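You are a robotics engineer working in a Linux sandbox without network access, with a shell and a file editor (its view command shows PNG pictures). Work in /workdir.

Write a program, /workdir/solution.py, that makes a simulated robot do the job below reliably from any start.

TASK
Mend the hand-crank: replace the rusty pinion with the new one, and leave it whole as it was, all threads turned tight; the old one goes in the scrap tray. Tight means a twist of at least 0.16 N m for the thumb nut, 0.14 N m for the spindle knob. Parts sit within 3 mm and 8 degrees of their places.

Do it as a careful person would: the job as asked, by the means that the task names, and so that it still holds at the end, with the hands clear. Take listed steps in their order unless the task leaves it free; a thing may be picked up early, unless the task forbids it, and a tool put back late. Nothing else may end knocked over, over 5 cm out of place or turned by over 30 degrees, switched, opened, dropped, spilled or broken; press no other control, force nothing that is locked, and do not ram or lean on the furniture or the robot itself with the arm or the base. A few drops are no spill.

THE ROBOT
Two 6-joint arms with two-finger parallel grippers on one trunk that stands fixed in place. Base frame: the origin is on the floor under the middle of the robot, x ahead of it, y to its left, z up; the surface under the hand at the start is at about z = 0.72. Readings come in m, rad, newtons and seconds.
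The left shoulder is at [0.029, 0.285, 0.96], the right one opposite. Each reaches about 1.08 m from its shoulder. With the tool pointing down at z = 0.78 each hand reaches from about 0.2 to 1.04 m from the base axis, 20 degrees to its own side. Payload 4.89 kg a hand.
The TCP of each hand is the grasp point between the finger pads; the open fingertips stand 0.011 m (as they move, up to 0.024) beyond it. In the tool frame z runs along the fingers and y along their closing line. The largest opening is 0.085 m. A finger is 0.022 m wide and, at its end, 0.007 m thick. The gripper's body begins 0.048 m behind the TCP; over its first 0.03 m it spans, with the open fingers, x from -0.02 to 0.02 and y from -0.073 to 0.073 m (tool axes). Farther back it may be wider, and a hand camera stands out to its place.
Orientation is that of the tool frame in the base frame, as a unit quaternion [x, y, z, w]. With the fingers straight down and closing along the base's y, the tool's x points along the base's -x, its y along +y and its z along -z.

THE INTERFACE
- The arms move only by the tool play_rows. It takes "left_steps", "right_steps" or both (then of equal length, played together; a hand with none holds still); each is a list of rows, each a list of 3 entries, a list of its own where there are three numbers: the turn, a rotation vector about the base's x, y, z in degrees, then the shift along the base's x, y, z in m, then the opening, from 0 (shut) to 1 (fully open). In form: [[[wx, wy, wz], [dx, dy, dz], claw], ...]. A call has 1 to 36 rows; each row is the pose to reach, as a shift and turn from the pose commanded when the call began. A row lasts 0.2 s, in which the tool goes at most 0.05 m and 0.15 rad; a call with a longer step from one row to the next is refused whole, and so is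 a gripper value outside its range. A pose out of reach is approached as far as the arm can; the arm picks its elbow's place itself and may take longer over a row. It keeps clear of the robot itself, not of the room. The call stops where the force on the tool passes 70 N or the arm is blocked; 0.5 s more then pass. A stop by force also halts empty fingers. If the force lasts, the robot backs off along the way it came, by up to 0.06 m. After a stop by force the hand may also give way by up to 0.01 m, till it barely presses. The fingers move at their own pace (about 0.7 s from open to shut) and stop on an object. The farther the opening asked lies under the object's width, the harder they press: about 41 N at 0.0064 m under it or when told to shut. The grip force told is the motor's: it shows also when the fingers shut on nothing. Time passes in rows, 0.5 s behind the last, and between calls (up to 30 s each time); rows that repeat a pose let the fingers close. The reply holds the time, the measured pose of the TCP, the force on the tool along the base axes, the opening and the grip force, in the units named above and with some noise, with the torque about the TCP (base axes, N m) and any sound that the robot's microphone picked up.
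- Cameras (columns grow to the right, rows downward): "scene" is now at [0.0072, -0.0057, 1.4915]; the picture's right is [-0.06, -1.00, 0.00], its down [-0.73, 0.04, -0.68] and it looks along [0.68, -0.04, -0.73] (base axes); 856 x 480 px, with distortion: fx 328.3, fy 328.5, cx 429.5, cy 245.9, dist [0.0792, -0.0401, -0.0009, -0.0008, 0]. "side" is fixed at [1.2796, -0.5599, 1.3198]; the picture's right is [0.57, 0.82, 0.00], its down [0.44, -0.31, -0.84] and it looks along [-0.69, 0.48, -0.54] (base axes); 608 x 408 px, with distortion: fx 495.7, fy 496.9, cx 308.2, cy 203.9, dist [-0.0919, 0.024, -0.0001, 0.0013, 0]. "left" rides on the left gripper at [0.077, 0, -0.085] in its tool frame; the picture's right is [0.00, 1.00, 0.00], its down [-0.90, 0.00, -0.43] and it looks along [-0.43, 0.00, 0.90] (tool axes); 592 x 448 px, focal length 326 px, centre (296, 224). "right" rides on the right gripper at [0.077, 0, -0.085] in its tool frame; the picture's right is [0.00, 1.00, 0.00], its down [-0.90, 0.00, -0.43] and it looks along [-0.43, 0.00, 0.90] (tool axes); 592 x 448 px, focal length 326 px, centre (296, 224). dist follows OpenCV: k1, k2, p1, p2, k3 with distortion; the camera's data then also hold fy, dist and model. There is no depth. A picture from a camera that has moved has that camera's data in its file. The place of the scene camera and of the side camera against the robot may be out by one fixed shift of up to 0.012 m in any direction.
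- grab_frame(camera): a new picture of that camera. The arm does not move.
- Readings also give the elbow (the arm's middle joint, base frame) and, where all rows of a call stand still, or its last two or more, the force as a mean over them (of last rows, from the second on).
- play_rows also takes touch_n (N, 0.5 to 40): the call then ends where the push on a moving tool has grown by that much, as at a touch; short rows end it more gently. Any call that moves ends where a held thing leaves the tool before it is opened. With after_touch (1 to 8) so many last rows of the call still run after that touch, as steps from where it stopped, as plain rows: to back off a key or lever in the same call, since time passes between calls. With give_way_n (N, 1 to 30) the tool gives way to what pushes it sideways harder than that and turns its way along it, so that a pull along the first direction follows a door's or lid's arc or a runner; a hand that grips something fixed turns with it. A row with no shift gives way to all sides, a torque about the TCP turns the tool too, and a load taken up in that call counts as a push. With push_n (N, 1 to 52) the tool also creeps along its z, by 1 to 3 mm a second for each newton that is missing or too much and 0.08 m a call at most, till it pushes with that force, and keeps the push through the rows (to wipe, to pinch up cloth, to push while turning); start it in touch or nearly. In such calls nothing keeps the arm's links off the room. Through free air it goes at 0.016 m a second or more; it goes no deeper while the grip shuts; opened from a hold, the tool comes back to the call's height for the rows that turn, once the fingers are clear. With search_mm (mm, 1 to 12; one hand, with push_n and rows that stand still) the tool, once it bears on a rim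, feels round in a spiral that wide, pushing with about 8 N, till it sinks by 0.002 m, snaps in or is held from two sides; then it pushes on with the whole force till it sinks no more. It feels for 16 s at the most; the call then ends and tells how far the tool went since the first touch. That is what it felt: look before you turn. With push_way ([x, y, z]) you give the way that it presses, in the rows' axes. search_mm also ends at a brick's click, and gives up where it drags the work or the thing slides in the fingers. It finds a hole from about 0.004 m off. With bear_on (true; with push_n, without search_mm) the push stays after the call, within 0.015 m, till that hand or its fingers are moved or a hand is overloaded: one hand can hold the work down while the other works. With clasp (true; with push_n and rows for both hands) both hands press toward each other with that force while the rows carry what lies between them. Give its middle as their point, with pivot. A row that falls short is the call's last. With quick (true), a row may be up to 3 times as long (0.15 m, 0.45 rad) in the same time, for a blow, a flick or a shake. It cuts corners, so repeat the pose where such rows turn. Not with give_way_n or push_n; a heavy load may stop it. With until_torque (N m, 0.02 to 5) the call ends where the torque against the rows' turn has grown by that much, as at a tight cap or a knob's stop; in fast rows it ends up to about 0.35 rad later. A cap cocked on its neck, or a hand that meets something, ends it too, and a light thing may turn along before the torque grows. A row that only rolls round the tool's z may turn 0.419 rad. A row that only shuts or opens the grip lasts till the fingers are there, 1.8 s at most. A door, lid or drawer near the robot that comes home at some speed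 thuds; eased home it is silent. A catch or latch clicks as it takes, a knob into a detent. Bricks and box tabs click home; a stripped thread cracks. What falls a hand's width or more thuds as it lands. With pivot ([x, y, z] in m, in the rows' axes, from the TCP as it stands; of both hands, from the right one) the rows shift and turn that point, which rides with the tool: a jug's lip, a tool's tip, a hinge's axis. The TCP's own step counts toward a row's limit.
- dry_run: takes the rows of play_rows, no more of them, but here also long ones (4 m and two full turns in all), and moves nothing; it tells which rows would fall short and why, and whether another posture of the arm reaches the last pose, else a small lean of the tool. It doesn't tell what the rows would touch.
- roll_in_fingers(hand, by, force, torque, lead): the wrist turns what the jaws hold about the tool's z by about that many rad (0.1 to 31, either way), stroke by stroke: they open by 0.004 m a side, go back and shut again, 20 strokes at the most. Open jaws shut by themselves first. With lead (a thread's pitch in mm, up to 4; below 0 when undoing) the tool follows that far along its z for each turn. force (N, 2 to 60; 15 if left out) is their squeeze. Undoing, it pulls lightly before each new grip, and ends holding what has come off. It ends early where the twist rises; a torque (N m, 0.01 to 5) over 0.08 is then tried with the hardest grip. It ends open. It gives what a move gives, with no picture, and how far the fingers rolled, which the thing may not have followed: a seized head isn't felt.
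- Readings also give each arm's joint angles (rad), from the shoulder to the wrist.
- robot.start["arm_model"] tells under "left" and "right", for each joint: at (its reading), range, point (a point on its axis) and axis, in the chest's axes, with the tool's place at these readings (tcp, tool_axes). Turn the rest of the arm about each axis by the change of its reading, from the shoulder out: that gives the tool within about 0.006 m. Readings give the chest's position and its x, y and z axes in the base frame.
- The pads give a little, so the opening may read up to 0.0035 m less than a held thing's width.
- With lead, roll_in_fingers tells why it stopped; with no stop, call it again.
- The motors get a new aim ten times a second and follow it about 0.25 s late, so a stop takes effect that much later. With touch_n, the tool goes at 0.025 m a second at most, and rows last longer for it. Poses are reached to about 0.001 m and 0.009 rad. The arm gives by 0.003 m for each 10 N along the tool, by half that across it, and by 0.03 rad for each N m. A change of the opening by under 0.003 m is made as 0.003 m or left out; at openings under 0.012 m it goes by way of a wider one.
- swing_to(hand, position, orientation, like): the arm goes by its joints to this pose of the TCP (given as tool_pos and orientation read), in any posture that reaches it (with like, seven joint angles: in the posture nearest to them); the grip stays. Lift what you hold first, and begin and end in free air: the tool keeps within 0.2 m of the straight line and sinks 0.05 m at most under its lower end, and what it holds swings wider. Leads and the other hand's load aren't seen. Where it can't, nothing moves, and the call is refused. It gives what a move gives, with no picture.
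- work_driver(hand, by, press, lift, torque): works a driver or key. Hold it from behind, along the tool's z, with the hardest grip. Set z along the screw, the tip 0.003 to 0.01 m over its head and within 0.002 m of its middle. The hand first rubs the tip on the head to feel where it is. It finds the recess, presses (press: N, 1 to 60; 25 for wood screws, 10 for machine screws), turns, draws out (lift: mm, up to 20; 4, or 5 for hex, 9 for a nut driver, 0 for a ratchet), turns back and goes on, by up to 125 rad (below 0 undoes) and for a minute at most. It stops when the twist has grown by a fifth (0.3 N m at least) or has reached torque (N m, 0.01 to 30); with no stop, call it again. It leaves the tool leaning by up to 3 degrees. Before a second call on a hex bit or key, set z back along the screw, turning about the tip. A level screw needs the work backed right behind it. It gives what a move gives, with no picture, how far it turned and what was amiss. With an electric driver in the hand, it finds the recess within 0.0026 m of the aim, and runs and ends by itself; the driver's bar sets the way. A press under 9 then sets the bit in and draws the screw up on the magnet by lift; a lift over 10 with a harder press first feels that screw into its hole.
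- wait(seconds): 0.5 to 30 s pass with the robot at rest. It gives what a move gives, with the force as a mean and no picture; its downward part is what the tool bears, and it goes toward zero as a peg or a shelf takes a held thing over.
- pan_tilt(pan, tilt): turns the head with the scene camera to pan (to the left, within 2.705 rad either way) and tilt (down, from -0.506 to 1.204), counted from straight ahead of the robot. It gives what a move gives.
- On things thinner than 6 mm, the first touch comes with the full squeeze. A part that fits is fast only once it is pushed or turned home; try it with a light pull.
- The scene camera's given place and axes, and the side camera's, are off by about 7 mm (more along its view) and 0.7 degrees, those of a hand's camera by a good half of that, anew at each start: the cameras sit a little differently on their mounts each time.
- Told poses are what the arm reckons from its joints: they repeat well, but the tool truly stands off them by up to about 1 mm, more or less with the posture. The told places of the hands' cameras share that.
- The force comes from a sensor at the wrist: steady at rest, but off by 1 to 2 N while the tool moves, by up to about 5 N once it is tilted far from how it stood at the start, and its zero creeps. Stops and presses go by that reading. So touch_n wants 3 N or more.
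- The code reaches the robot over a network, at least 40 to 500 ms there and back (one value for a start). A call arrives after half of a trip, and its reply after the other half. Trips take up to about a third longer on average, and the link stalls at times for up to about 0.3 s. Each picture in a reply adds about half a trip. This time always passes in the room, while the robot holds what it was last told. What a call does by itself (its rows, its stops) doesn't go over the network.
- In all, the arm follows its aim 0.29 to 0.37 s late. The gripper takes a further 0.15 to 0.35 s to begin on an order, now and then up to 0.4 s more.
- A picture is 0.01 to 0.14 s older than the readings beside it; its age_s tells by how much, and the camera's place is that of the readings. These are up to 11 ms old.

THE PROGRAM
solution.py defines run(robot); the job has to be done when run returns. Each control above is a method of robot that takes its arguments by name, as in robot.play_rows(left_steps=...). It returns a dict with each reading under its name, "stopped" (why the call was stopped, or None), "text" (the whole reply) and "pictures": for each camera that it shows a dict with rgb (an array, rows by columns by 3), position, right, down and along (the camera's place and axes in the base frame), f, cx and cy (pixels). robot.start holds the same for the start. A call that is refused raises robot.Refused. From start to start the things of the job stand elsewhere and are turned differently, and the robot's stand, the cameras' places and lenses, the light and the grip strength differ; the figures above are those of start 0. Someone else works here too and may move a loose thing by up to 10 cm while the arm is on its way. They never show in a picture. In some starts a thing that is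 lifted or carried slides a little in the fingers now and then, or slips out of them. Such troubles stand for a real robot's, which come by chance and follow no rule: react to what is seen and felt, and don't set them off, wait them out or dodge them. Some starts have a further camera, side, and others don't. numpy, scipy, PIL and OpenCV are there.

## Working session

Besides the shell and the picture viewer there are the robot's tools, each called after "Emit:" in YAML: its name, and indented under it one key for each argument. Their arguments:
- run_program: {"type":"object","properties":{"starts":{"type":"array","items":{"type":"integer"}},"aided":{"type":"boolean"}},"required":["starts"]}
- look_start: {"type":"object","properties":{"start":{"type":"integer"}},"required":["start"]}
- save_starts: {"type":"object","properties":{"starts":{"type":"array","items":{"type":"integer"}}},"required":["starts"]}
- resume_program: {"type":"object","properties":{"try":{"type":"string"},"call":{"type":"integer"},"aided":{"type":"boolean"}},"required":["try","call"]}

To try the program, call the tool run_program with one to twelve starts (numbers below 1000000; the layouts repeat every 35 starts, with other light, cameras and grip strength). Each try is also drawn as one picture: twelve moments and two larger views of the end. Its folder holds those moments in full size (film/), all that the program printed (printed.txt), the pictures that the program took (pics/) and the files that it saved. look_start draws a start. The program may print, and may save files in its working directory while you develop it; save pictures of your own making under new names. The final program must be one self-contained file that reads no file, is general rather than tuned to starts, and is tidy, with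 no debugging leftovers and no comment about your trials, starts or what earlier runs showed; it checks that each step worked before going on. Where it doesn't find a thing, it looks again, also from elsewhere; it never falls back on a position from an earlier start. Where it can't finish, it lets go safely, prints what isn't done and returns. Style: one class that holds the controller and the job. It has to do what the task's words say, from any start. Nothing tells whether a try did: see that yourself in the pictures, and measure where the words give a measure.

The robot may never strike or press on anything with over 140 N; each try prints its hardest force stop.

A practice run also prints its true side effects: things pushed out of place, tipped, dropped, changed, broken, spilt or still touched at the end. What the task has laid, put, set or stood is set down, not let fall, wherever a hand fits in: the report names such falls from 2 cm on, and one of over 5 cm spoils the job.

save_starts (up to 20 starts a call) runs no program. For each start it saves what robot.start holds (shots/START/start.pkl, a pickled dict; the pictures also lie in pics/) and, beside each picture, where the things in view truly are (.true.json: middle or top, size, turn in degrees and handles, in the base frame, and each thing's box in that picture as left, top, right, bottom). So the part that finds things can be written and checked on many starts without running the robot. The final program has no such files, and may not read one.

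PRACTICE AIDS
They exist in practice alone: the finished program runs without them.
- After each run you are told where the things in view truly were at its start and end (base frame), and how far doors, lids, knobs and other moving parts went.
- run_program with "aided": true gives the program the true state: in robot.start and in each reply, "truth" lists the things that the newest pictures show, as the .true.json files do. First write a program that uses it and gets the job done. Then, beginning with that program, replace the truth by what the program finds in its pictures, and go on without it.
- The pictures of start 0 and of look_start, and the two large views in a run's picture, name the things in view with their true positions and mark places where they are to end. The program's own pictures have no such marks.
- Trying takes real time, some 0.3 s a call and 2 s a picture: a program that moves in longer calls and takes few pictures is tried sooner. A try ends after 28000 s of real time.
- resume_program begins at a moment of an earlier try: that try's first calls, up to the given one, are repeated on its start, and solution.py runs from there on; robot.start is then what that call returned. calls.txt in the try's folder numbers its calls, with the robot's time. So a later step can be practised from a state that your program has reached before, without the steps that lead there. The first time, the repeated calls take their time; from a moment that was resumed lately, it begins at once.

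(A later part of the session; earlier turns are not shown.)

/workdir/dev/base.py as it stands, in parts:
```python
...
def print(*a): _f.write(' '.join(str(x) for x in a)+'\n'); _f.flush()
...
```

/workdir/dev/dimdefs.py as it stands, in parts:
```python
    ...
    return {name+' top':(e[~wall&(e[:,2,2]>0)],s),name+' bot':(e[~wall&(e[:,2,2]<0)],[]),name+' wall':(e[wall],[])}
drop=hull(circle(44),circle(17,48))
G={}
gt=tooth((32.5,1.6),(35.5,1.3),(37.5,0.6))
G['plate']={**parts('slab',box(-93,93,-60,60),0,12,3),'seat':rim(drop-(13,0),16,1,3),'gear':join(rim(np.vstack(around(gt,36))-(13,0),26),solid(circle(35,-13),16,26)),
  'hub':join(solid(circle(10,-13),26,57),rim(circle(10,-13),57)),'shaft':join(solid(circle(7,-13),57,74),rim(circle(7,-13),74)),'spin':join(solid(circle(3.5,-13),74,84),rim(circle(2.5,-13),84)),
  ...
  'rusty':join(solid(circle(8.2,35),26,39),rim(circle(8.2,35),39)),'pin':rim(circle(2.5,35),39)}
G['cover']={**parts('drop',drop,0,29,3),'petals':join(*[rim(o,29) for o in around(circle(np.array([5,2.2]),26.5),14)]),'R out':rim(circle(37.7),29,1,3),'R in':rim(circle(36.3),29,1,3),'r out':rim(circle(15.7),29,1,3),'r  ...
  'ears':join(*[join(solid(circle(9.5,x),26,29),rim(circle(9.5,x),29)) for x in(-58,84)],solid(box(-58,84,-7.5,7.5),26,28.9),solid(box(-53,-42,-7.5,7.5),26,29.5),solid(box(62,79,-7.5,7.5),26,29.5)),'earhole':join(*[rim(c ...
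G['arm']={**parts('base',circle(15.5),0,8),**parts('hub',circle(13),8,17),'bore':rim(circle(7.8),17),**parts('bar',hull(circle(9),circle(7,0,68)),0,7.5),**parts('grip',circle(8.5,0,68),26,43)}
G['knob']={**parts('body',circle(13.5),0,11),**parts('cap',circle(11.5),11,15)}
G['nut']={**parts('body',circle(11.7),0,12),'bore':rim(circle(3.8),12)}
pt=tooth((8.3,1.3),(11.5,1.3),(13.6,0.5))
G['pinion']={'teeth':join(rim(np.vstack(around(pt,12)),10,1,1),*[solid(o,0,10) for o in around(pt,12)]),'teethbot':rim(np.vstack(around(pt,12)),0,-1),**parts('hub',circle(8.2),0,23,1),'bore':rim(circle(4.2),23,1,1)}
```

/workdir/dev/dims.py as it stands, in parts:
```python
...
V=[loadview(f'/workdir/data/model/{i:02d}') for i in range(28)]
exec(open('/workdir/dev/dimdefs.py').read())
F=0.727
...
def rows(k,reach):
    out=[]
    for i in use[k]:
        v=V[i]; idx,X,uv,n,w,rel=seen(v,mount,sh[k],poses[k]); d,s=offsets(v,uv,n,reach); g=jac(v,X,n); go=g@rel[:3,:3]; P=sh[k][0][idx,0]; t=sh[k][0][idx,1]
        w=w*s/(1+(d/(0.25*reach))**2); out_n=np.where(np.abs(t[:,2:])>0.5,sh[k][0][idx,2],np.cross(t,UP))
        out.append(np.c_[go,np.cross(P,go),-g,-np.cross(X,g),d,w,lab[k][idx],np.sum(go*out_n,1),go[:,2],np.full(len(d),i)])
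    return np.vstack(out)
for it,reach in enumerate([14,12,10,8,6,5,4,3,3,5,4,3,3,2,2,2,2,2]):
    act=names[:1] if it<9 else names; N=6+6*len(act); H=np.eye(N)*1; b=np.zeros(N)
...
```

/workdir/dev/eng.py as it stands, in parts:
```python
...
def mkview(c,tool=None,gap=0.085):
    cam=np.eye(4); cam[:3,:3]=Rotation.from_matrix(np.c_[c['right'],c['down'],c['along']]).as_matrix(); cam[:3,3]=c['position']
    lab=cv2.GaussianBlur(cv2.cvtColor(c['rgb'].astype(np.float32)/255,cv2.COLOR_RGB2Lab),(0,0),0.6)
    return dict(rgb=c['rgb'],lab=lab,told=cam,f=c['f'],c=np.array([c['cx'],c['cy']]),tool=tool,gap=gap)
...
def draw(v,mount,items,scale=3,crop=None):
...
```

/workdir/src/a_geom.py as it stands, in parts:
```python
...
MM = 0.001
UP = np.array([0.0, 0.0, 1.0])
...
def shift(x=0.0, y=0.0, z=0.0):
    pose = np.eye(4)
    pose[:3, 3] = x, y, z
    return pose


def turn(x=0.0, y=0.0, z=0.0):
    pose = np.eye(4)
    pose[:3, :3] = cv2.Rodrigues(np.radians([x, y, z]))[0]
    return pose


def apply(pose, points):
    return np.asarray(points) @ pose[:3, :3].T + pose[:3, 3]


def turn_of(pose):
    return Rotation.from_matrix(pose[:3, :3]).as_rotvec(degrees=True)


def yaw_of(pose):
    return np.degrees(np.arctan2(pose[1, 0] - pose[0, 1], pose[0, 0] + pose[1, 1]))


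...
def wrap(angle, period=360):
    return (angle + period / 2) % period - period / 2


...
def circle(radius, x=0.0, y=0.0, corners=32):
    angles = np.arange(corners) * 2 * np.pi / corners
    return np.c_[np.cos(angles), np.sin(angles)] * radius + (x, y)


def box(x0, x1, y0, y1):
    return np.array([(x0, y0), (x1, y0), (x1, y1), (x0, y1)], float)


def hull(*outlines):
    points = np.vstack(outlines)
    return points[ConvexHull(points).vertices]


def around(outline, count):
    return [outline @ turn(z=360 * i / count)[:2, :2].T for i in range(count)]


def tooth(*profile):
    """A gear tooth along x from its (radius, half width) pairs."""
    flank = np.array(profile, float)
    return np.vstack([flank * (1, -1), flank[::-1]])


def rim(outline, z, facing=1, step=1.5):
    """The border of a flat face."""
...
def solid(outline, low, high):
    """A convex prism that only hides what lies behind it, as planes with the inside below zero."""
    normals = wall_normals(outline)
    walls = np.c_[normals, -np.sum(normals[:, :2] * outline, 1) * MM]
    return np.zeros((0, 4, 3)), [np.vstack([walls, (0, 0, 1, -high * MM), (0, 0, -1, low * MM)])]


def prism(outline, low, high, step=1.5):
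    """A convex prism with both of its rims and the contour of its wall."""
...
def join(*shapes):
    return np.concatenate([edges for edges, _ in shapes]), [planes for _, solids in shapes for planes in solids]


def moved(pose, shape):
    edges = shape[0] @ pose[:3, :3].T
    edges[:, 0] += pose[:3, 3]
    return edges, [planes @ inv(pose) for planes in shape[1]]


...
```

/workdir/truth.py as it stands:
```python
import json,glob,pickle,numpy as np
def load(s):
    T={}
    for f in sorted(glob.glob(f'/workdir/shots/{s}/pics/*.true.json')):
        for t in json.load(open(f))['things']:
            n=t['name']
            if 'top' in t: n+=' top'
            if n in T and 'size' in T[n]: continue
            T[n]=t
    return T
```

View /workdir/m0.png

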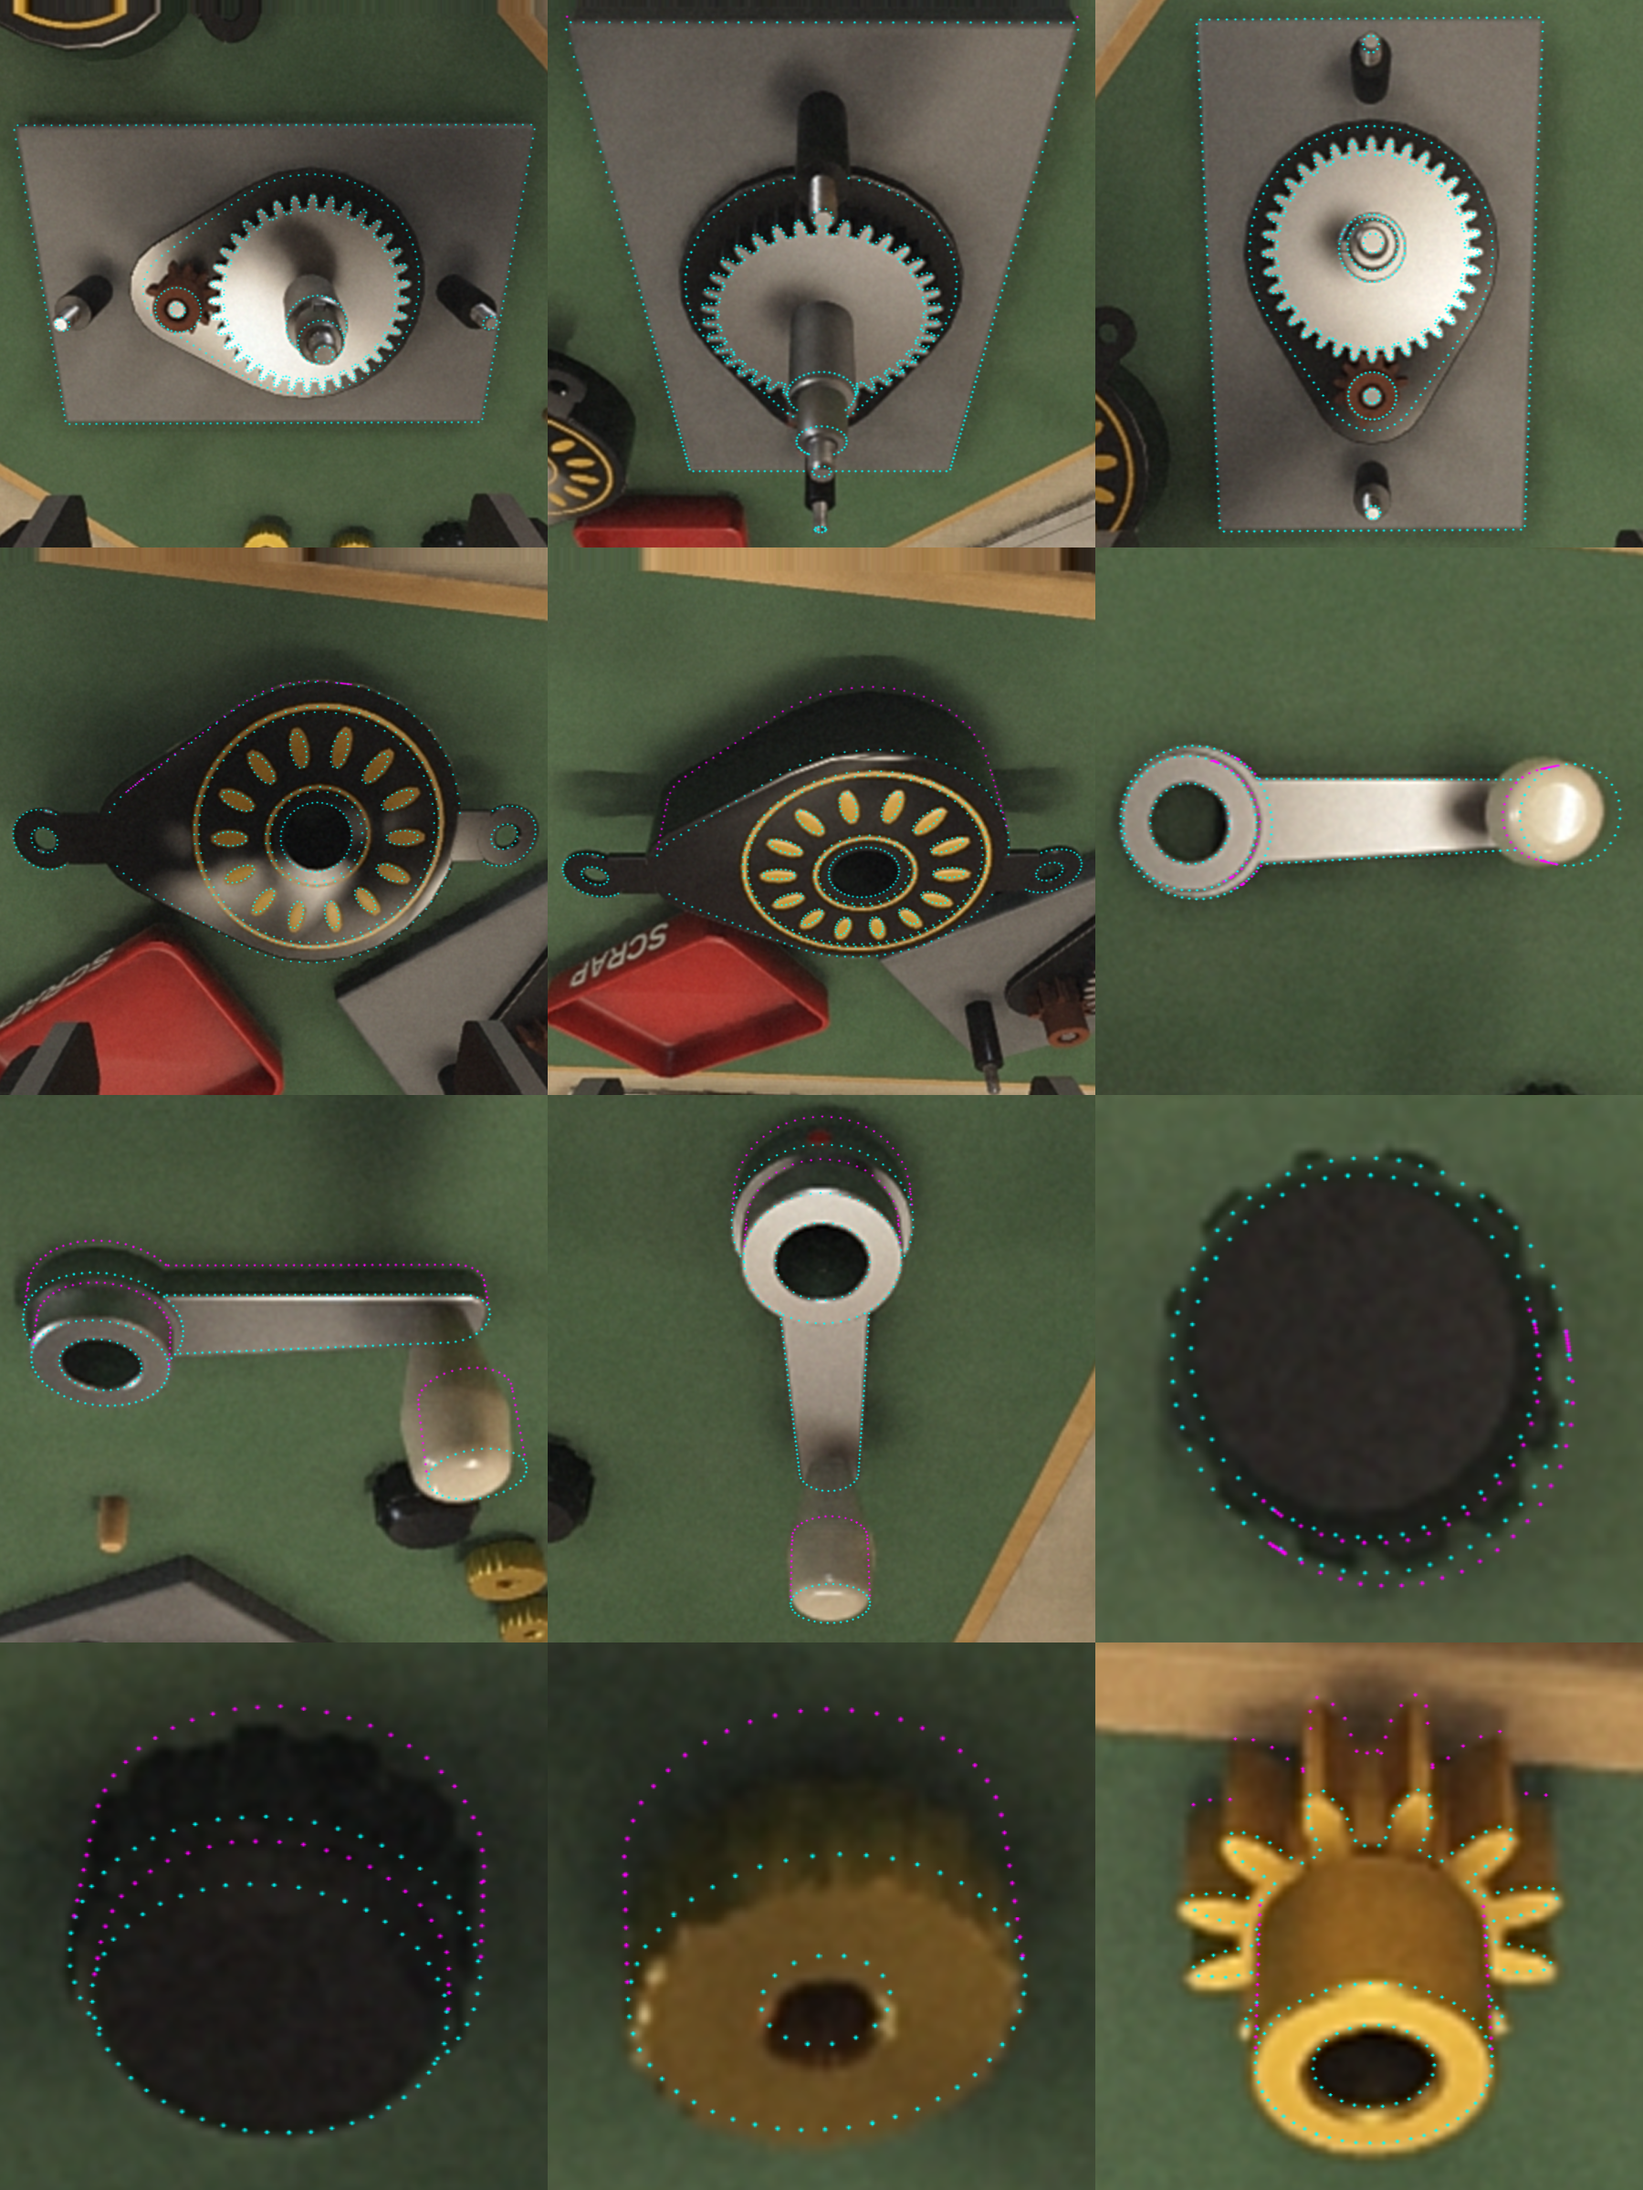

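```bash
cd /workdir; python3 - <<'E'
s=open('dev/dims.py').read()
s=s.replace("w=w*s/(1+(d/(0.25*reach))**2)","w=w*s/(1+(d/(0.45*reach))**2)")
s=s.replace("[14,12,10,8,6,5,4,3,3,5,4,3,3,2,2,2,2,2]","[14,12,10,8,6,5,4,3,3,5,4,4,3,3,3,3,2,2,2,2,2,2,2,2,2,2]")
open('dev/dims.py','w').write(s)
s=open('dev/dimdefs.py').read()
s=s.replace("box(-93,93,-60,60),0,12,3","box(-93,93,-60,60),0,10,3").replace("rim(drop-(13,0),16,1,3)","rim(hull(circle(46,-13),circle(20,36)),15,1,3)")
s=s.replace("circle(8.5,0,68),26,43","circle(8.5,0,66),26,42").replace("rim(circle(11),29)","rim(circle(10.5),29)").replace("rim(circle(4,x),29)","rim(circle(3.6,x),29)")
open('dev/dimdefs.py','w').write(s)
E
python3 dev/dims.py
```

```text
mount [-1.18  0.31 -7.51] [0.441 0.022 0.257]
plate [ 0.7101 -0.1021  0.7272] 33.74 rms 0.587
    slab top   n1715 w0.54 grow -0.27 dz -0.06 (grow alone -0.28) rms 0.39
    slab bot   n 186 w0.07 grow -0.49 dz -0.22 (grow alone -0.44) rms 0.43
    slab wall  n   8 w0.02 grow -0.62 dz 0.00 (grow alone -0.75) rms 0.49
    seat       n 909 w0.56 grow -0.02 dz 0.20 (grow alone 0.01) rms 0.58
    gear       n2895 w0.61 grow 0.29 dz 0.09 (grow alone 0.30) rms 0.40
    hub        n 292 w0.43 grow 0.03 dz 0.75 (grow alone -0.01) rms 0.64
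    shaft      n 236 w0.43 grow -0.08 dz 0.05 (grow alone -0.07) rms 0.71
    spin       n  90 w0.42 grow 0.35 dz 0.02 (grow alone 0.35) rms 0.42
    studs      n 180 w0.58 grow -0.21 dz 0.12 (grow alone -0.20) rms 0.43
    rusty      n 276 w0.61 grow 0.17 dz -0.09 (grow alone 0.16) rms 0.44
    pin        n  80 w0.60 grow 0.36 dz -0.57 (grow alone 0.32) rms 0.36
     0:(0.01 0.03 0.0) 1:(0.02 0.04 -0.0) 2:(-0.03 0.03 0.0) 3:(0.09 0.00 0.0) 4:(0.14 -0.02 -0.0) 5:(0.04 -0.06 -0.0) 6:(-0.13 -0.05 0.0) 7:(-0.08 -0.01 -0.0) 8:(-0.14 0.08 -0.0)
cover [ 0.8308 -0.1705  0.7272] -0.0 rms 0.738
    drop top   n 659 w0.34 grow -0.13 dz -0.16 (grow alone -0.15) rms 0.76
    drop bot   n 218 w0.07 grow -0.13 dz 1.22 (grow alone -0.41) rms 0.59
    drop wall  n  83 w0.03 grow -0.30 dz 0.00 (grow alone -0.30) rms 0.71
    petals     n1758 w0.55 grow 0.37 dz 0.08 (grow alone 0.37) rms 0.42
    R out      n 596 w0.38 grow 0.44 dz -0.19 (grow alone 0.42) rms 0.81
    R in       n 574 w0.68 grow 0.22 dz 0.07 (grow alone 0.23) rms 0.41
    r out      n 264 w0.41 grow 0.35 dz -0.21 (grow alone 0.34) rms 0.81
    r in       n 240 w0.65 grow 0.26 dz 0.10 (grow alone 0.27) rms 0.41
    hole       n 352 w0.34 grow -0.05 dz -0.12 (grow alone -0.05) rms 0.42
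    ears       n 345 w0.52 grow 0.00 dz -0.65 (grow alone -0.12) rms 0.43
    earhole    n 184 w0.37 grow -0.14 dz -0.57 (grow alone -0.07) rms 0.59
     2:(-0.16 -0.01 -0.1) 4:(0.04 -0.04 -0.2) 7:(0.03 0.04 -0.1) 8:(-0.12 0.04 0.1) 9:(-0.04 0.00 0.0) 10:(-0.00 -0.03 0.0) 11:(0.04 -0.16 -0.1) 12:(0.02 0.06 0.0)
arm [ 0.49   -0.1142  0.7272] 1.56 rms 0.659
    base top   n 236 w0.39 grow -0.25 dz 0.04 (grow alone -0.25) rms 0.57
    base bot   n 121 w0.07 grow -0.41 dz -0.01 (grow alone -0.40) rms 0.52
    base wall  n  36 w0.04 grow -0.38 dz 0.00 (grow alone -0.39) rms 0.61
    hub top    n 270 w0.52 grow 0.08 dz -0.56 (grow alone 0.02) rms 0.44
    hub bot    n 131 w0.11 grow 0.13 dz 0.07 (grow alone 0.10) rms 0.54
    hub wall   n  50 w0.08 grow 0.00 dz -0.00 (grow alone 0.00) rms 0.70
    bore       n 165 w0.57 grow -0.10 dz -0.54 (grow alone -0.07) rms 0.45
    bar top    n 378 w0.51 grow -0.20 dz -0.32 (grow alone -0.20) rms 0.50
    bar bot    n 100 w0.14 grow -0.23 dz -0.28 (grow alone -0.08) rms 0.32
    bar wall   n  16 w0.06 grow -0.19 dz 0.00 (grow alone -0.20) rms 0.74
    grip top   n 164 w0.44 grow -0.07 dz 0.06 (grow alone -0.06) rms 0.66
    grip bot   n  95 w0.04 grow 0.21 dz 0.23 (grow alone 0.16) rms 0.76
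    grip wall  n  96 w0.05 grow 0.23 dz -0.00 (grow alone 0.23) rms 0.78
     16:(0.26 -0.05 0.0) 17:(-0.25 0.06 0.0) 18:(0.00 -0.19 0.0) 19:(-0.06 0.07 -0.0) 24:(-0.10 0.07 -0.1)
knob [ 0.56   -0.0394  0.7272] 86.22 rms 0.889
    body top   n 303 w0.28 grow -0.05 dz -0.50 (grow alone -0.07) rms 0.70
    body bot   n 195 w0.07 grow -0.23 dz 0.28 (grow alone -0.31) rms 0.71
    body wall  n  84 w0.08 grow -0.12 dz -0.00 (grow alone -0.12) rms 0.58
    cap top    n 336 w0.21 grow -0.19 dz -0.41 (grow alone -0.30) rms 0.82
    cap bot    n 172 w0.02 grow 0.35 dz 0.27 (grow alone 0.27) rms 0.84
    cap wall   n  28 w0.03 grow 0.09 dz 0.00 (grow alone 0.10) rms 0.97
     4:(-0.19 -0.34 0.3) 7:(-0.05 -0.54 0.3) 13:(-0.07 -0.09 -0.1) 14:(0.28 0.42 0.2) 15:(0.52 -0.09 0.2) 18:(-0.17 0.03 0.3) 19:(0.10 0.26 0.3)
nut [ 0.5997 -0.0096  0.7272] 75.98 rms 0.747
    body top   n 392 w0.49 grow -0.45 dz -0.02 (grow alone -0.45) rms 0.39
    body bot   n 192 w0.05 grow -0.33 dz -1.18 (grow alone 0.05) rms 0.86
    body wall  n 112 w0.03 grow -0.48 dz 0.00 (grow alone -0.49) rms 0.65
    bore       n 128 w0.68 grow -0.21 dz 0.14 (grow alone -0.20) rms 0.40
     0:(-0.05 -0.12 0.1) 2:(0.09 0.07 0.1) 3:(0.00 0.04 0.1) 4:(0.08 -0.03 0.2) 7:(-0.00 -0.01 0.2) 13:(-0.02 -0.07 0.2) 14:(-0.00 -0.02 0.1) 15:(-0.01 0.03 0.1)
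nut2 [0.6398 0.0094 0.7272] 65.21 rms 0.734
    body top   n 392 w0.50 grow -0.43 dz -0.11 (grow alone -0.43) rms 0.39
    body bot   n 201 w0.03 grow 0.06 dz -0.47 (grow alone 0.25) rms 1.15
    body wall  n 112 w0.04 grow -0.50 dz -0.00 (grow alone -0.50) rms 0.59
    bore       n 128 w0.66 grow -0.16 dz 0.03 (grow alone -0.16) rms 0.48
     0:(-0.03 -0.14 0.1) 2:(0.03 0.06 0.1) 3:(-0.12 0.03 -0.0) 4:(0.12 -0.05 0.1) 7:(-0.02 0.01 0.2) 13:(-0.04 -0.05 0.2) 14:(0.09 0.05 0.0) 15:(0.00 0.01 0.1)
pinion [ 0.5516 -0.1996  0.7272] 106.32 rms 0.567
    teeth      n 608 w0.56 grow 0.17 dz 0.10 (grow alone 0.17) rms 0.43
    teethbot   n 174 w0.09 grow 0.20 dz 0.27 (grow alone 0.14) rms 0.59
    hub top    n 255 w0.61 grow 0.04 dz 0.04 (grow alone 0.04) rms 0.55
    hub bot    n  23 w0.08 grow 0.04 dz 0.05 (grow alone 0.03) rms 0.85
    hub wall   n 136 w0.08 grow 0.12 dz 0.00 (grow alone 0.12) rms 0.56
    bore       n 130 w0.57 grow 0.09 dz -0.31 (grow alone 0.10) rms 0.58
     16:(-0.17 -0.03 0.1) 20:(-0.10 -0.08 0.0) 21:(0.15 0.13 0.0) 22:(-0.04 -0.01 -0.1) 23:(0.18 0.04 0.0)
```

```bash
cd /workdir; python3 - <<'E'
s=open('dev/dimdefs.py').read()
s=s.replace("box(-93,93,-60,60)","box(-92.7,92.7,-59.7,59.7)").replace("tooth((32.5,1.6),(35.5,1.3),(37.5,0.6))","tooth((33,1.9),(35.7,1.6),(37.8,0.8))")
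s=s.replace("[5,2.2]","[5.4,2.55]").replace("37.7)","38.4)").replace("36.3)","36.5)").replace("15.7)","16.3)").replace("14.3)","14.55)").replace("rim(circle(9.5,x),29)","rim(circle(9.5,x),28.4)").replace("rim(circle(3.6,x),29)","rim(circle(3.5,x),28.4)")
s=s.replace("drop=hull(circle(44),circle(17,48))","drop=hull(circle(43.5),circle(19,48))")
s=s.replace("circle(15.5),0,8","circle(15.1),0,7.2").replace("circle(13),8,17","circle(13),7.2,16.5").replace("circle(7.8),17","circle(7.7),16.5").replace("hull(circle(9),circle(7,0,68)),0,7.5","hull(circle(8.8),circle(6.8,0,67)),0,7.1")
s=s.replace("circle(13.5),0,11","circle(13.3),0,10").replace("circle(11.5),11,15","circle(10.8),10,14.6").replace("circle(11.7)","circle(11.25)").replace("circle(3.8)","circle(3.6)").replace("tooth((8.3,1.3),(11.5,1.3),(13.6,0.5))","tooth((8.4,1.45),(11.6,1.45),(13.8,0.65))")
open('dev/dimdefs.py','w').write(s)
E
python3 dev/dims.py | grep -v -e ' bot' -e ' wall' -e '^     [0-9]'; python3 - <<'E'
exec(open('/workdir/dev/eng.py').read())
import truth,pickle
print({k:v for k,v in truth.load(22).items() if 'basket' in k or 'yellow' in k or 'folded' in k})
ims=[]
for s,c in((0,'left'),(0,'right'),(1,'left'),(5,'right'),(3,'left'),(27,'left')):
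    d=pickle.load(open(f'shots/{s}/start.pkl','rb')); T=truth.load(s); v=mkview(d['pictures'][c],shift(5,5,5))
    def P(n,z): return shift(*T[n]['centre'][:2],z)@turn(z=T[n]['yaw'])
    leaf=moved(shift(0,-.0965,0)@turn(x=54),rim(box(-210,210,0,327),0,1,10)); board=join(rim(box(-350,350,-145,145),0,1,10),rim(box(-342,342,-137,137),0,1,10))
    t=T['scrap tray top']; tray=join(rim(box(-55,55,-42.5,42.5),22,1,4),rim(box(-50,50,-37.5,37.5),4,1,4))
    ims.append(draw(v,np.eye(4),[(leaf,P('crank leaflet',.72)),(board,P('green felt board',.727)),(tray,shift(*t['top'][:2],.727)@turn(z=t['yaw']))],1))
cv2.imwrite('m1.png',np.vstack([np.hstack(ims[:3]),np.hstack(ims[3:])]))
E
```

```text
mount [-1.02 -0.06 -7.29] [ 0.374 -0.009  0.195]
plate [ 0.71   -0.1021  0.7271] 33.79 rms 0.437
    slab top   n1704 w0.62 grow -0.08 dz -0.08 (grow alone -0.09) rms 0.39
    seat       n 909 w0.56 grow -0.04 dz 0.20 (grow alone -0.01) rms 0.58
    gear       n2801 w0.79 grow -0.00 dz 0.05 (grow alone -0.00) rms 0.33
    hub        n 292 w0.44 grow 0.05 dz 0.69 (grow alone 0.01) rms 0.64
    shaft      n 236 w0.43 grow -0.11 dz 0.11 (grow alone -0.11) rms 0.69
    spin       n  90 w0.42 grow 0.38 dz -0.11 (grow alone 0.38) rms 0.39
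    studs      n 180 w0.59 grow -0.21 dz 0.06 (grow alone -0.21) rms 0.41
    rusty      n 275 w0.61 grow 0.17 dz -0.17 (grow alone 0.16) rms 0.43
    pin        n  80 w0.60 grow 0.36 dz -0.65 (grow alone 0.31) rms 0.35
cover [ 0.8309 -0.1704  0.7271] 0.1 rms 0.428
    drop top   n 654 w0.49 grow 0.01 dz -0.29 (grow alone -0.05) rms 0.61
    petals     n1869 w0.75 grow 0.10 dz -0.06 (grow alone 0.10) rms 0.40
    R out      n 603 w0.82 grow -0.05 dz 0.10 (grow alone -0.03) rms 0.33
    R in       n 575 w0.80 grow 0.07 dz -0.04 (grow alone 0.07) rms 0.34
    r out      n 272 w0.83 grow 0.03 dz 0.09 (grow alone 0.04) rms 0.29
    r in       n 240 w0.79 grow 0.08 dz -0.01 (grow alone 0.08) rms 0.35
    hole       n 352 w0.34 grow -0.05 dz -0.32 (grow alone -0.06) rms 0.34
    ears       n 218 w0.54 grow -0.01 dz -0.73 (grow alone 0.01) rms 0.40
arm [ 0.49   -0.1141  0.7271] 1.61 rms 0.529
    base top   n 225 w0.48 grow -0.00 dz 0.48 (grow alone -0.04) rms 0.49
    hub top    n 270 w0.59 grow 0.09 dz -0.31 (grow alone 0.07) rms 0.42
    bore       n 160 w0.68 grow -0.02 dz -0.36 (grow alone -0.01) rms 0.40
    bar top    n 388 w0.61 grow 0.03 dz -0.26 (grow alone 0.02) rms 0.42
    grip top   n 163 w0.43 grow -0.05 dz -0.02 (grow alone -0.05) rms 0.66
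knob [ 0.5598 -0.0398  0.7271] 5.03 rms 0.58
    body top   n 311 w0.33 grow 0.07 dz -0.20 (grow alone 0.05) rms 0.66
    cap top    n 315 w0.40 grow -0.06 dz 0.11 (grow alone -0.02) rms 0.47
nut [ 0.5996 -0.0096  0.7271] -4.25 rms 0.39
    body top   n 376 w0.77 grow -0.10 dz -0.13 (grow alone -0.11) rms 0.31
    bore       n 120 w0.81 grow -0.04 dz -0.01 (grow alone -0.04) rms 0.33
nut2 [0.6398 0.0093 0.7271] -3.1 rms 0.427
    body top   n 376 w0.76 grow -0.11 dz -0.17 (grow alone -0.11) rms 0.32
    bore       n 120 w0.76 grow -0.04 dz -0.09 (grow alone -0.04) rms 0.40
pinion [ 0.5515 -0.1996  0.7271] 106.22 rms 0.477
    teeth      n 629 w0.66 grow 0.04 dz 0.01 (grow alone 0.04) rms 0.38
    teethbot   n 171 w0.10 grow 0.07 dz 0.20 (grow alone 0.03) rms 0.54
    hub top    n 255 w0.62 grow 0.02 dz -0.04 (grow alone 0.01) rms 0.53
    bore       n 130 w0.56 grow 0.11 dz -0.40 (grow alone 0.11) rms 0.56
{'yellow baby t-shirt': {'name': 'yellow baby t-shirt', 'centre': [0.757, -0.442, 0.756], 'corners': [[0.679, -0.501, 0.729], [0.817, -0.502, 0.732], [0.845, -0.429, 0.734], [0.678, -0.398, 0.73]], 'top_z': 0.825, 'own_corners': [[0.724, -0.463, 0.731], [0.706, -0.399, 0.726], [0.713, -0.383, 0.725], [0.824, -0.489, 0.725]], 'lies_open': 0.21, 'neck': [0.744, -0.406, 0.758], 'box': [192, 380, 269, 421]}, 'pink washing basket': {'name': 'pink washing basket', 'centre': [0.751, -0.437, 0.75], 'size': [0.195, 0.26, 0.06], 'yaw': -88.0, 'tilt': 0, 'foot_top_z': [0.72, 0.78]}, 'folded baby t-shirt': {'name': 'folded baby t-shirt', 'centre': [0.725, 0.5, 0.75], 'size': [0.163, 0.178, 0.02], 'yaw': -88.0, 'tilt': 0, 'foot_top_z': [0.738, 0.762], 'box': [379, 160, 487, 262]}}
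```

View /workdir/m1.png

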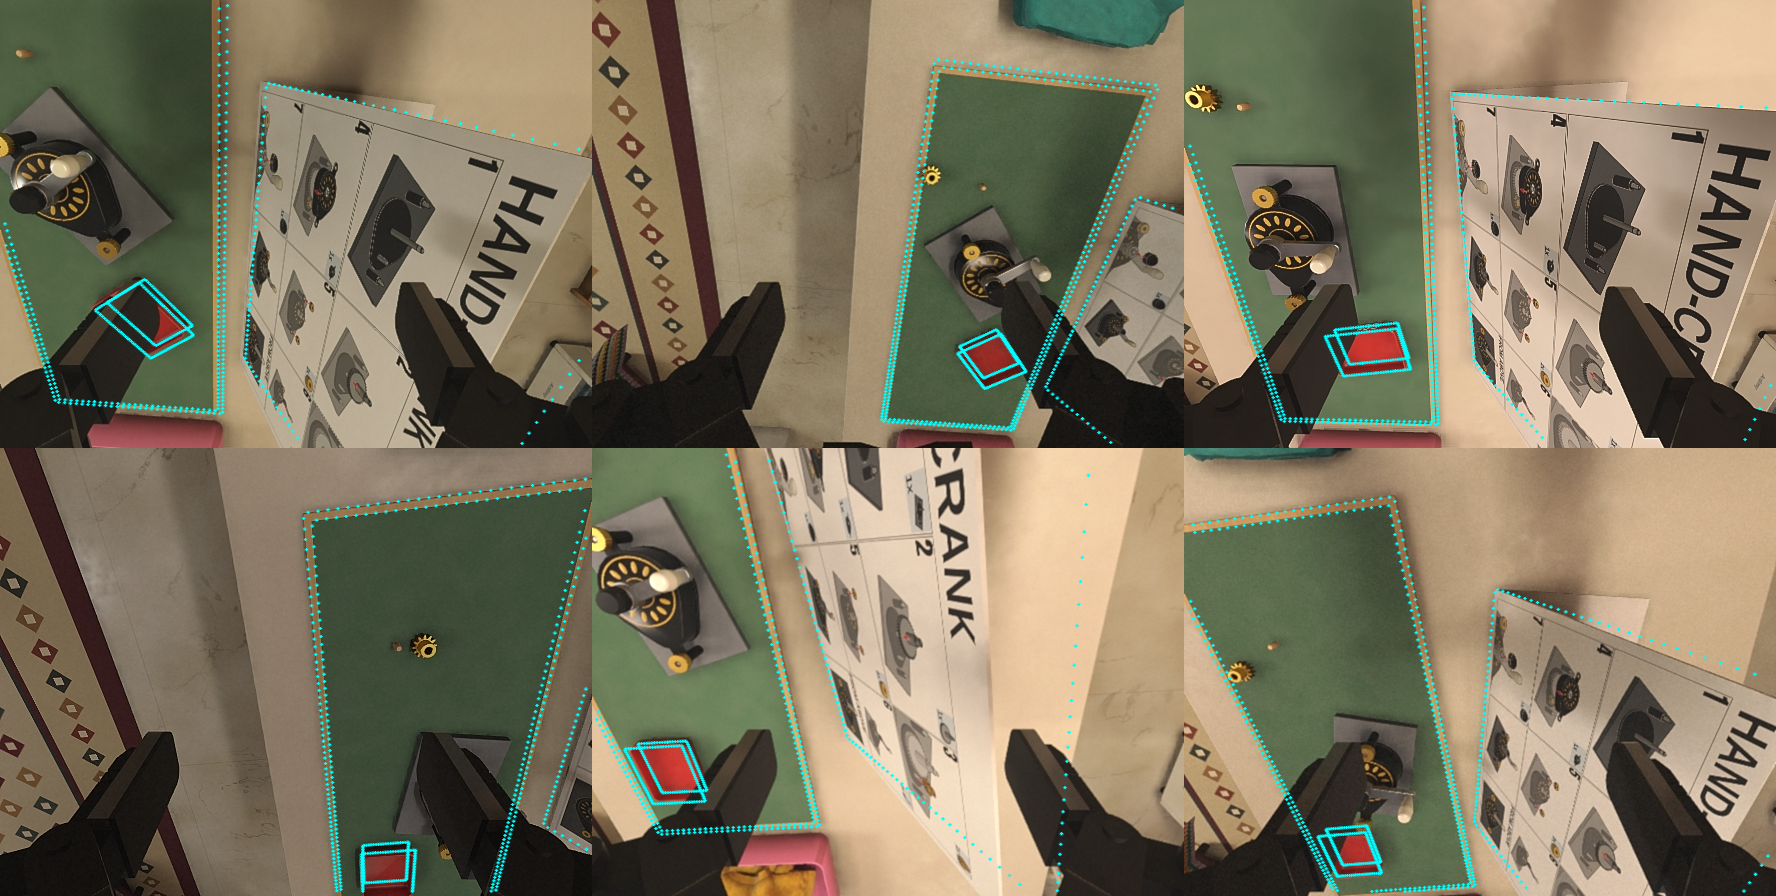

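```bash
cd /workdir; cat > src/b_shapes.py <<'E'

def fingers(gap):
    """The two fingers in the hand's frame: origin at the TCP, z up the tool, closing along y."""
    inner, tip = gap / 2 / MM, -tip_length(gap) / MM
    finger = join(solid(box(-11, 11, inner, inner + 8), tip, tip + 38),
                  solid(box(-10, 10, inner, inner + 15), tip + 8, tip + 45),
                  solid(box(-19, 19, inner * 0.8, inner + 45), tip + 38, 70))
    return join(finger, moved(turn(z=180), finger))


def tip_length(gap):
    """How far the fingertips stand beyond the TCP."""
    return np.interp(gap, [0.028, 0.042, 0.060, 0.078, 0.085], [0.0240, 0.0222, 0.0189, 0.0136, 0.0108])


def peg(radius, x, low, high):
    return join(solid(circle(radius, x), low, high), rim(circle(radius, x), high))


# ---- The things of the job: each frame lies in the thing's underside, on its bore if it has one ----

SPINDLE, PIN, STUD = -13, 35, 71
BOARD_SIZE = np.array([0.350, 0.145])
BOARD = join(rim(box(-350, 350, -145, 145), 0, step=10), rim(box(-342, 342, -137, 137), 0, step=10))
LEAFLET_SHEET = shift(z=-0.007) @ turn(x=60)
LEAFLET = moved(LEAFLET_SHEET, rim(box(-210, 210, 0, 306), 0, step=10))
TRAY = join(rim(box(-55, 55, -42.5, 42.5), 22, step=3), rim(box(-52, 52, -39.5, 39.5), 22, step=6),
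            solid(box(-55, 55, -42.5, 42.5), 0, 4))
PLATE = join(prism(box(-92.7, 92.7, -59.7, 59.7), 0, 10, 2),
             rim(hull(circle(46, SPINDLE), circle(20, 36)), 15.2, step=3),
             peg(2.9, SPINDLE, 10, 84), peg(2.8, PIN, 10, 38.4),
             *[join(solid(circle(6, x), 10, 42), peg(2.1, x, 42, 55)) for x in (-STUD, STUD)])
GEAR = join(rim(np.vstack(around(tooth((33, 1.9), (35.7, 1.6), (37.8, 0.8)), 36)), 10),
            solid(circle(35), 0, 10), peg(10, 0, 10, 41.5), peg(6.9, 0, 41.5, 58))
PINION_TEETH = around(tooth((8.4, 1.45), (11.6, 1.45), (13.8, 0.65)), 12)
PINION = join(prism(circle(8.2), 0, 23, 1), rim(circle(4.3), 22.7, step=1), rim(circle(4.3), 0, -1, 1),
              rim(np.vstack(PINION_TEETH), 10, step=1), rim(np.vstack(PINION_TEETH), 0, -1, 1),
              *[solid(outline, 0, 10) for outline in PINION_TEETH])
COVER = join(prism(hull(circle(43.5), circle(19, PIN - SPINDLE)), 0, 28.8, 3),
             *[rim(petal, 29, step=2) for petal in around(circle(np.array([5.5, 2.65]), 26.5), 14)],
             *[rim(circle(radius), 29, step=4) for radius in (10.5, 14.6, 16.3, 36.6, 38.4)],
             *[peg(9.5, x - SPINDLE, 25, 28) for x in (-STUD, STUD)],
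             solid(box(-STUD - SPINDLE, STUD - SPINDLE, -7.5, 7.5), 25, 28.5))
ARM = join(prism(circle(15.1), 0, 7.6), prism(circle(13.1), 7, 16.2), rim(circle(7.7), 16.2),
           prism(hull(circle(8.8), circle(6.8, 0, 67)), 0, 6.9), prism(circle(8.5, 0, 66), 26, 42, 3),
           solid(circle(7, 0, 66), 7, 26))
KNOB = join(prism(circle(13.3), 0, 9.8, 1), peg(10.8, 0, 9.8, 14.7), rim(circle(4), 0, -1, 1))
NUT = join(prism(circle(11.15), 0, 11.9, 1), rim(circle(3.6), 11.9, step=1), rim(circle(3.6), 0, -1, 1))

E
cat > src/c_move.py <<'E'

class CrankMender:
    """Sees the crank and its parts, moves one arm among them and does the repair."""

    def __init__(self, robot):
        self.robot = robot
        self.state = robot.start
        self.side = 'right'
        chest = np.array(robot.start['chest position'])
        self.shoulder = {side: chest + robot.start['arm_model'][side]['point'][0] for side in OUTWARD}
        self.opening = {side: robot.start[f'{side}_finger_gap'] for side in OUTWARD}
        self.mount = {camera: np.eye(4) for camera in ('left', 'right', 'scene')}
        self.felt = FELT_HEIGHT
        self.at = {}            # loose things, in the base frame
        self.mounted = {}       # parts on the crank, in the plate's frame
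        self.held = None
        self.in_hand = np.eye(4)

    # ---- Readings and plain moves ----

    def call(self, control, **arguments):
        """Use a control and tell why it stopped, if it did."""
        self.state = getattr(self.robot, control)(**arguments)
        return self.state['stopped'] or ''

    def reading(self, name):
        return self.state[f'{self.side}_{name}']

    @property
    def hand(self):
        """The working hand's pose, with z up the tool and the camera on the -x side."""
        pose = shift(*self.reading('tool_pos'))
        pose[:3, :3] = Rotation.from_quat(self.reading('orientation')).as_matrix()
        return pose @ turn(y=180)

    def posture(self, hand, side=None):
        """The arm's heading, its wrist's roll, its spare reach and the middles of its outer links."""
        side = side or self.side
        wrist = apply(hand, WRIST * UP)
        way = wrist - self.shoulder[side]
        heading = np.arctan2(way[1], way[0]) + OUTWARD[side] * np.arcsin(WRIST_ASIDE / max(norm(way[:2]), 0.2))
        left = np.array([-np.sin(heading), np.cos(heading), 0])
        link = np.cross(left, hand[:3, 2])
        knuckle = wrist - WRIST_BACK * link / norm(link)
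        cuff = knuckle + OUTWARD[side] * WRIST_ASIDE * left
        roll = np.degrees(np.arctan2(-link @ hand[:3, 1], link @ hand[:3, 0]))
        back = self.shoulder[side] - cuff
        links = [wrist, knuckle, (knuckle + cuff) / 2, cuff + OUTWARD[side] * 0.02 * left,
                 cuff + 0.1 * back, cuff + 0.2 * back]
        return np.degrees(heading), roll, ARM_LENGTH - norm(back), np.array(links)

    def play(self, rows, **options):
        claw = min(self.opening[self.side] / WIDE_OPEN, 1)
        steps = [[list(map(float, spin)), list(map(float, way)), float(claw)] for spin, way in rows]
        return self.call('play_rows', **{f'{self.side}_steps': steps}, **options)

    def set_gap(self, gap):
        self.opening[self.side] = gap
        self.play([(np.zeros(3), np.zeros(3))])

    def glide(self, goal, step=0.045, rest=0, **options):
        """Move straight to a pose, turning the wrist the way that stays within its range."""
        while True:
            start = self.hand
            yaws = [heading + wrap(yaw_of(pose) - heading) for pose in (start, goal)
                    for heading in self.posture(pose)[:1]]
            swing, way = yaws[1] - yaws[0], goal[:3, 3] - start[:3, 3]
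            tip = turn_of(turn(z=-swing) @ goal @ inv(start))
            count = int(max(norm(way) / step, (abs(swing) + norm(tip)) / 8)) + 1
            shares = np.arange(1, count + 1) / count
            shares = shares[shares * abs(swing) < 160][:32]
            rows = [(turn_of(turn(z=share * swing) @ turn(*share * tip)), share * way) for share in shares]
            stopped = self.play(rows + rows[-1:] * rest, **options)
            if stopped or shares[-1] == 1:
                return stopped

    def park(self, side):
        """Take an arm up and out to its own side."""
        working, self.side = self.side, side
        self.glide(shift(z=max(PARK[2] - self.hand[2, 3], 0)) @ self.hand)
        self.glide(shift(*PARK * (1, OUTWARD[side], 1)))
        self.side = working

E
cat > src/b_parts.py <<'E'

# ---- The robot ----

OUTWARD = {'left': 1, 'right': -1}
ARM_LENGTH, WRIST, WRIST_BACK, WRIST_ASIDE = 0.817, 0.242, 0.100, 0.134
CAMERA = np.array([-0.077, 0.0, 0.085])
WIDE_OPEN = 0.085
PARK = np.array([0.45, 0.48, 1.12])
FELT_HEIGHT = 0.727

E
cat > dev/collect.py <<'E'

import json
def run(robot):
    m=CrankMender(robot); meta=[]; T={}
    def note(tr):
        for t in tr or []: T[t['name']+(' top' if 'top' in t else '')]=t
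    note(robot.start.get('truth'))
    def shot(tag,cam=None):
        r=robot.grab_frame(camera=cam or m.side); note(r.get('truth'))
        meta.append(dict(tag=tag,side=m.side,state={k:v for k,v in m.state.items() if k.startswith(('left','right'))},truth=dict(T)))
        json.dump(meta,open('meta.json','w'))
    m.park('left'); m.park('right'); m.call('pan_tilt',pan=0,tilt=0.8); shot('scene','scene')
    p=T['crank back plate']; P=shift(*p['centre'][:2],.727)@turn(z=p['yaw'])
    cross=T['scrap tray top']['top'][0]<p['centre'][0]+0.05 if 'scrap tray top' in T else abs(p['yaw'])>60
    far={s:min(m.posture(P@shift(x,0,.07),s)[2] for x in(-.071,.071)) for s in OUTWARD}
    m.side='right' if far['right']>0.02 or far['right']>far['left'] else 'left'
    yaw=0 if cross else 90
    H=shift(P[0,3]-(0.02 if cross else 0.03),P[1,3],1.06)@turn(z=yaw)
    while m.posture(H)[2]<0.01: H=shift(-0.01)@H
    m.glide(H,rest=2); shot('over')
    head=m.posture(P)[0]
    for dy,tilt,d in((0,0,.3),(-150,0,.22),(-75,0,.22),(-40,22,.22),(0,0,.22),(40,22,.22),(75,0,.22),(150,0,.22)):
        H=shift(*P[:2,3],.75)@turn(z=head+dy)@turn(y=-tilt)@shift(.077-d*np.sin(.26),0,d*np.cos(.26)-.085)
        if m.posture(H)[2]<0.006: continue
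        m.glide(H,rest=2); shot('calib')
        meta[-1]['err']=float(norm(m.hand[:3,3]-H[:3,3])); meta[-1]['posture']=[float(x) for x in m.posture(m.hand)[:3]]
    json.dump(meta,open('meta.json','w'))
E
cat src/a_geom.py src/b_shapes.py src/b_parts.py src/c_move.py dev/collect.py > solution.py; python3 -c "import solution"
```

```text
(no output)
```

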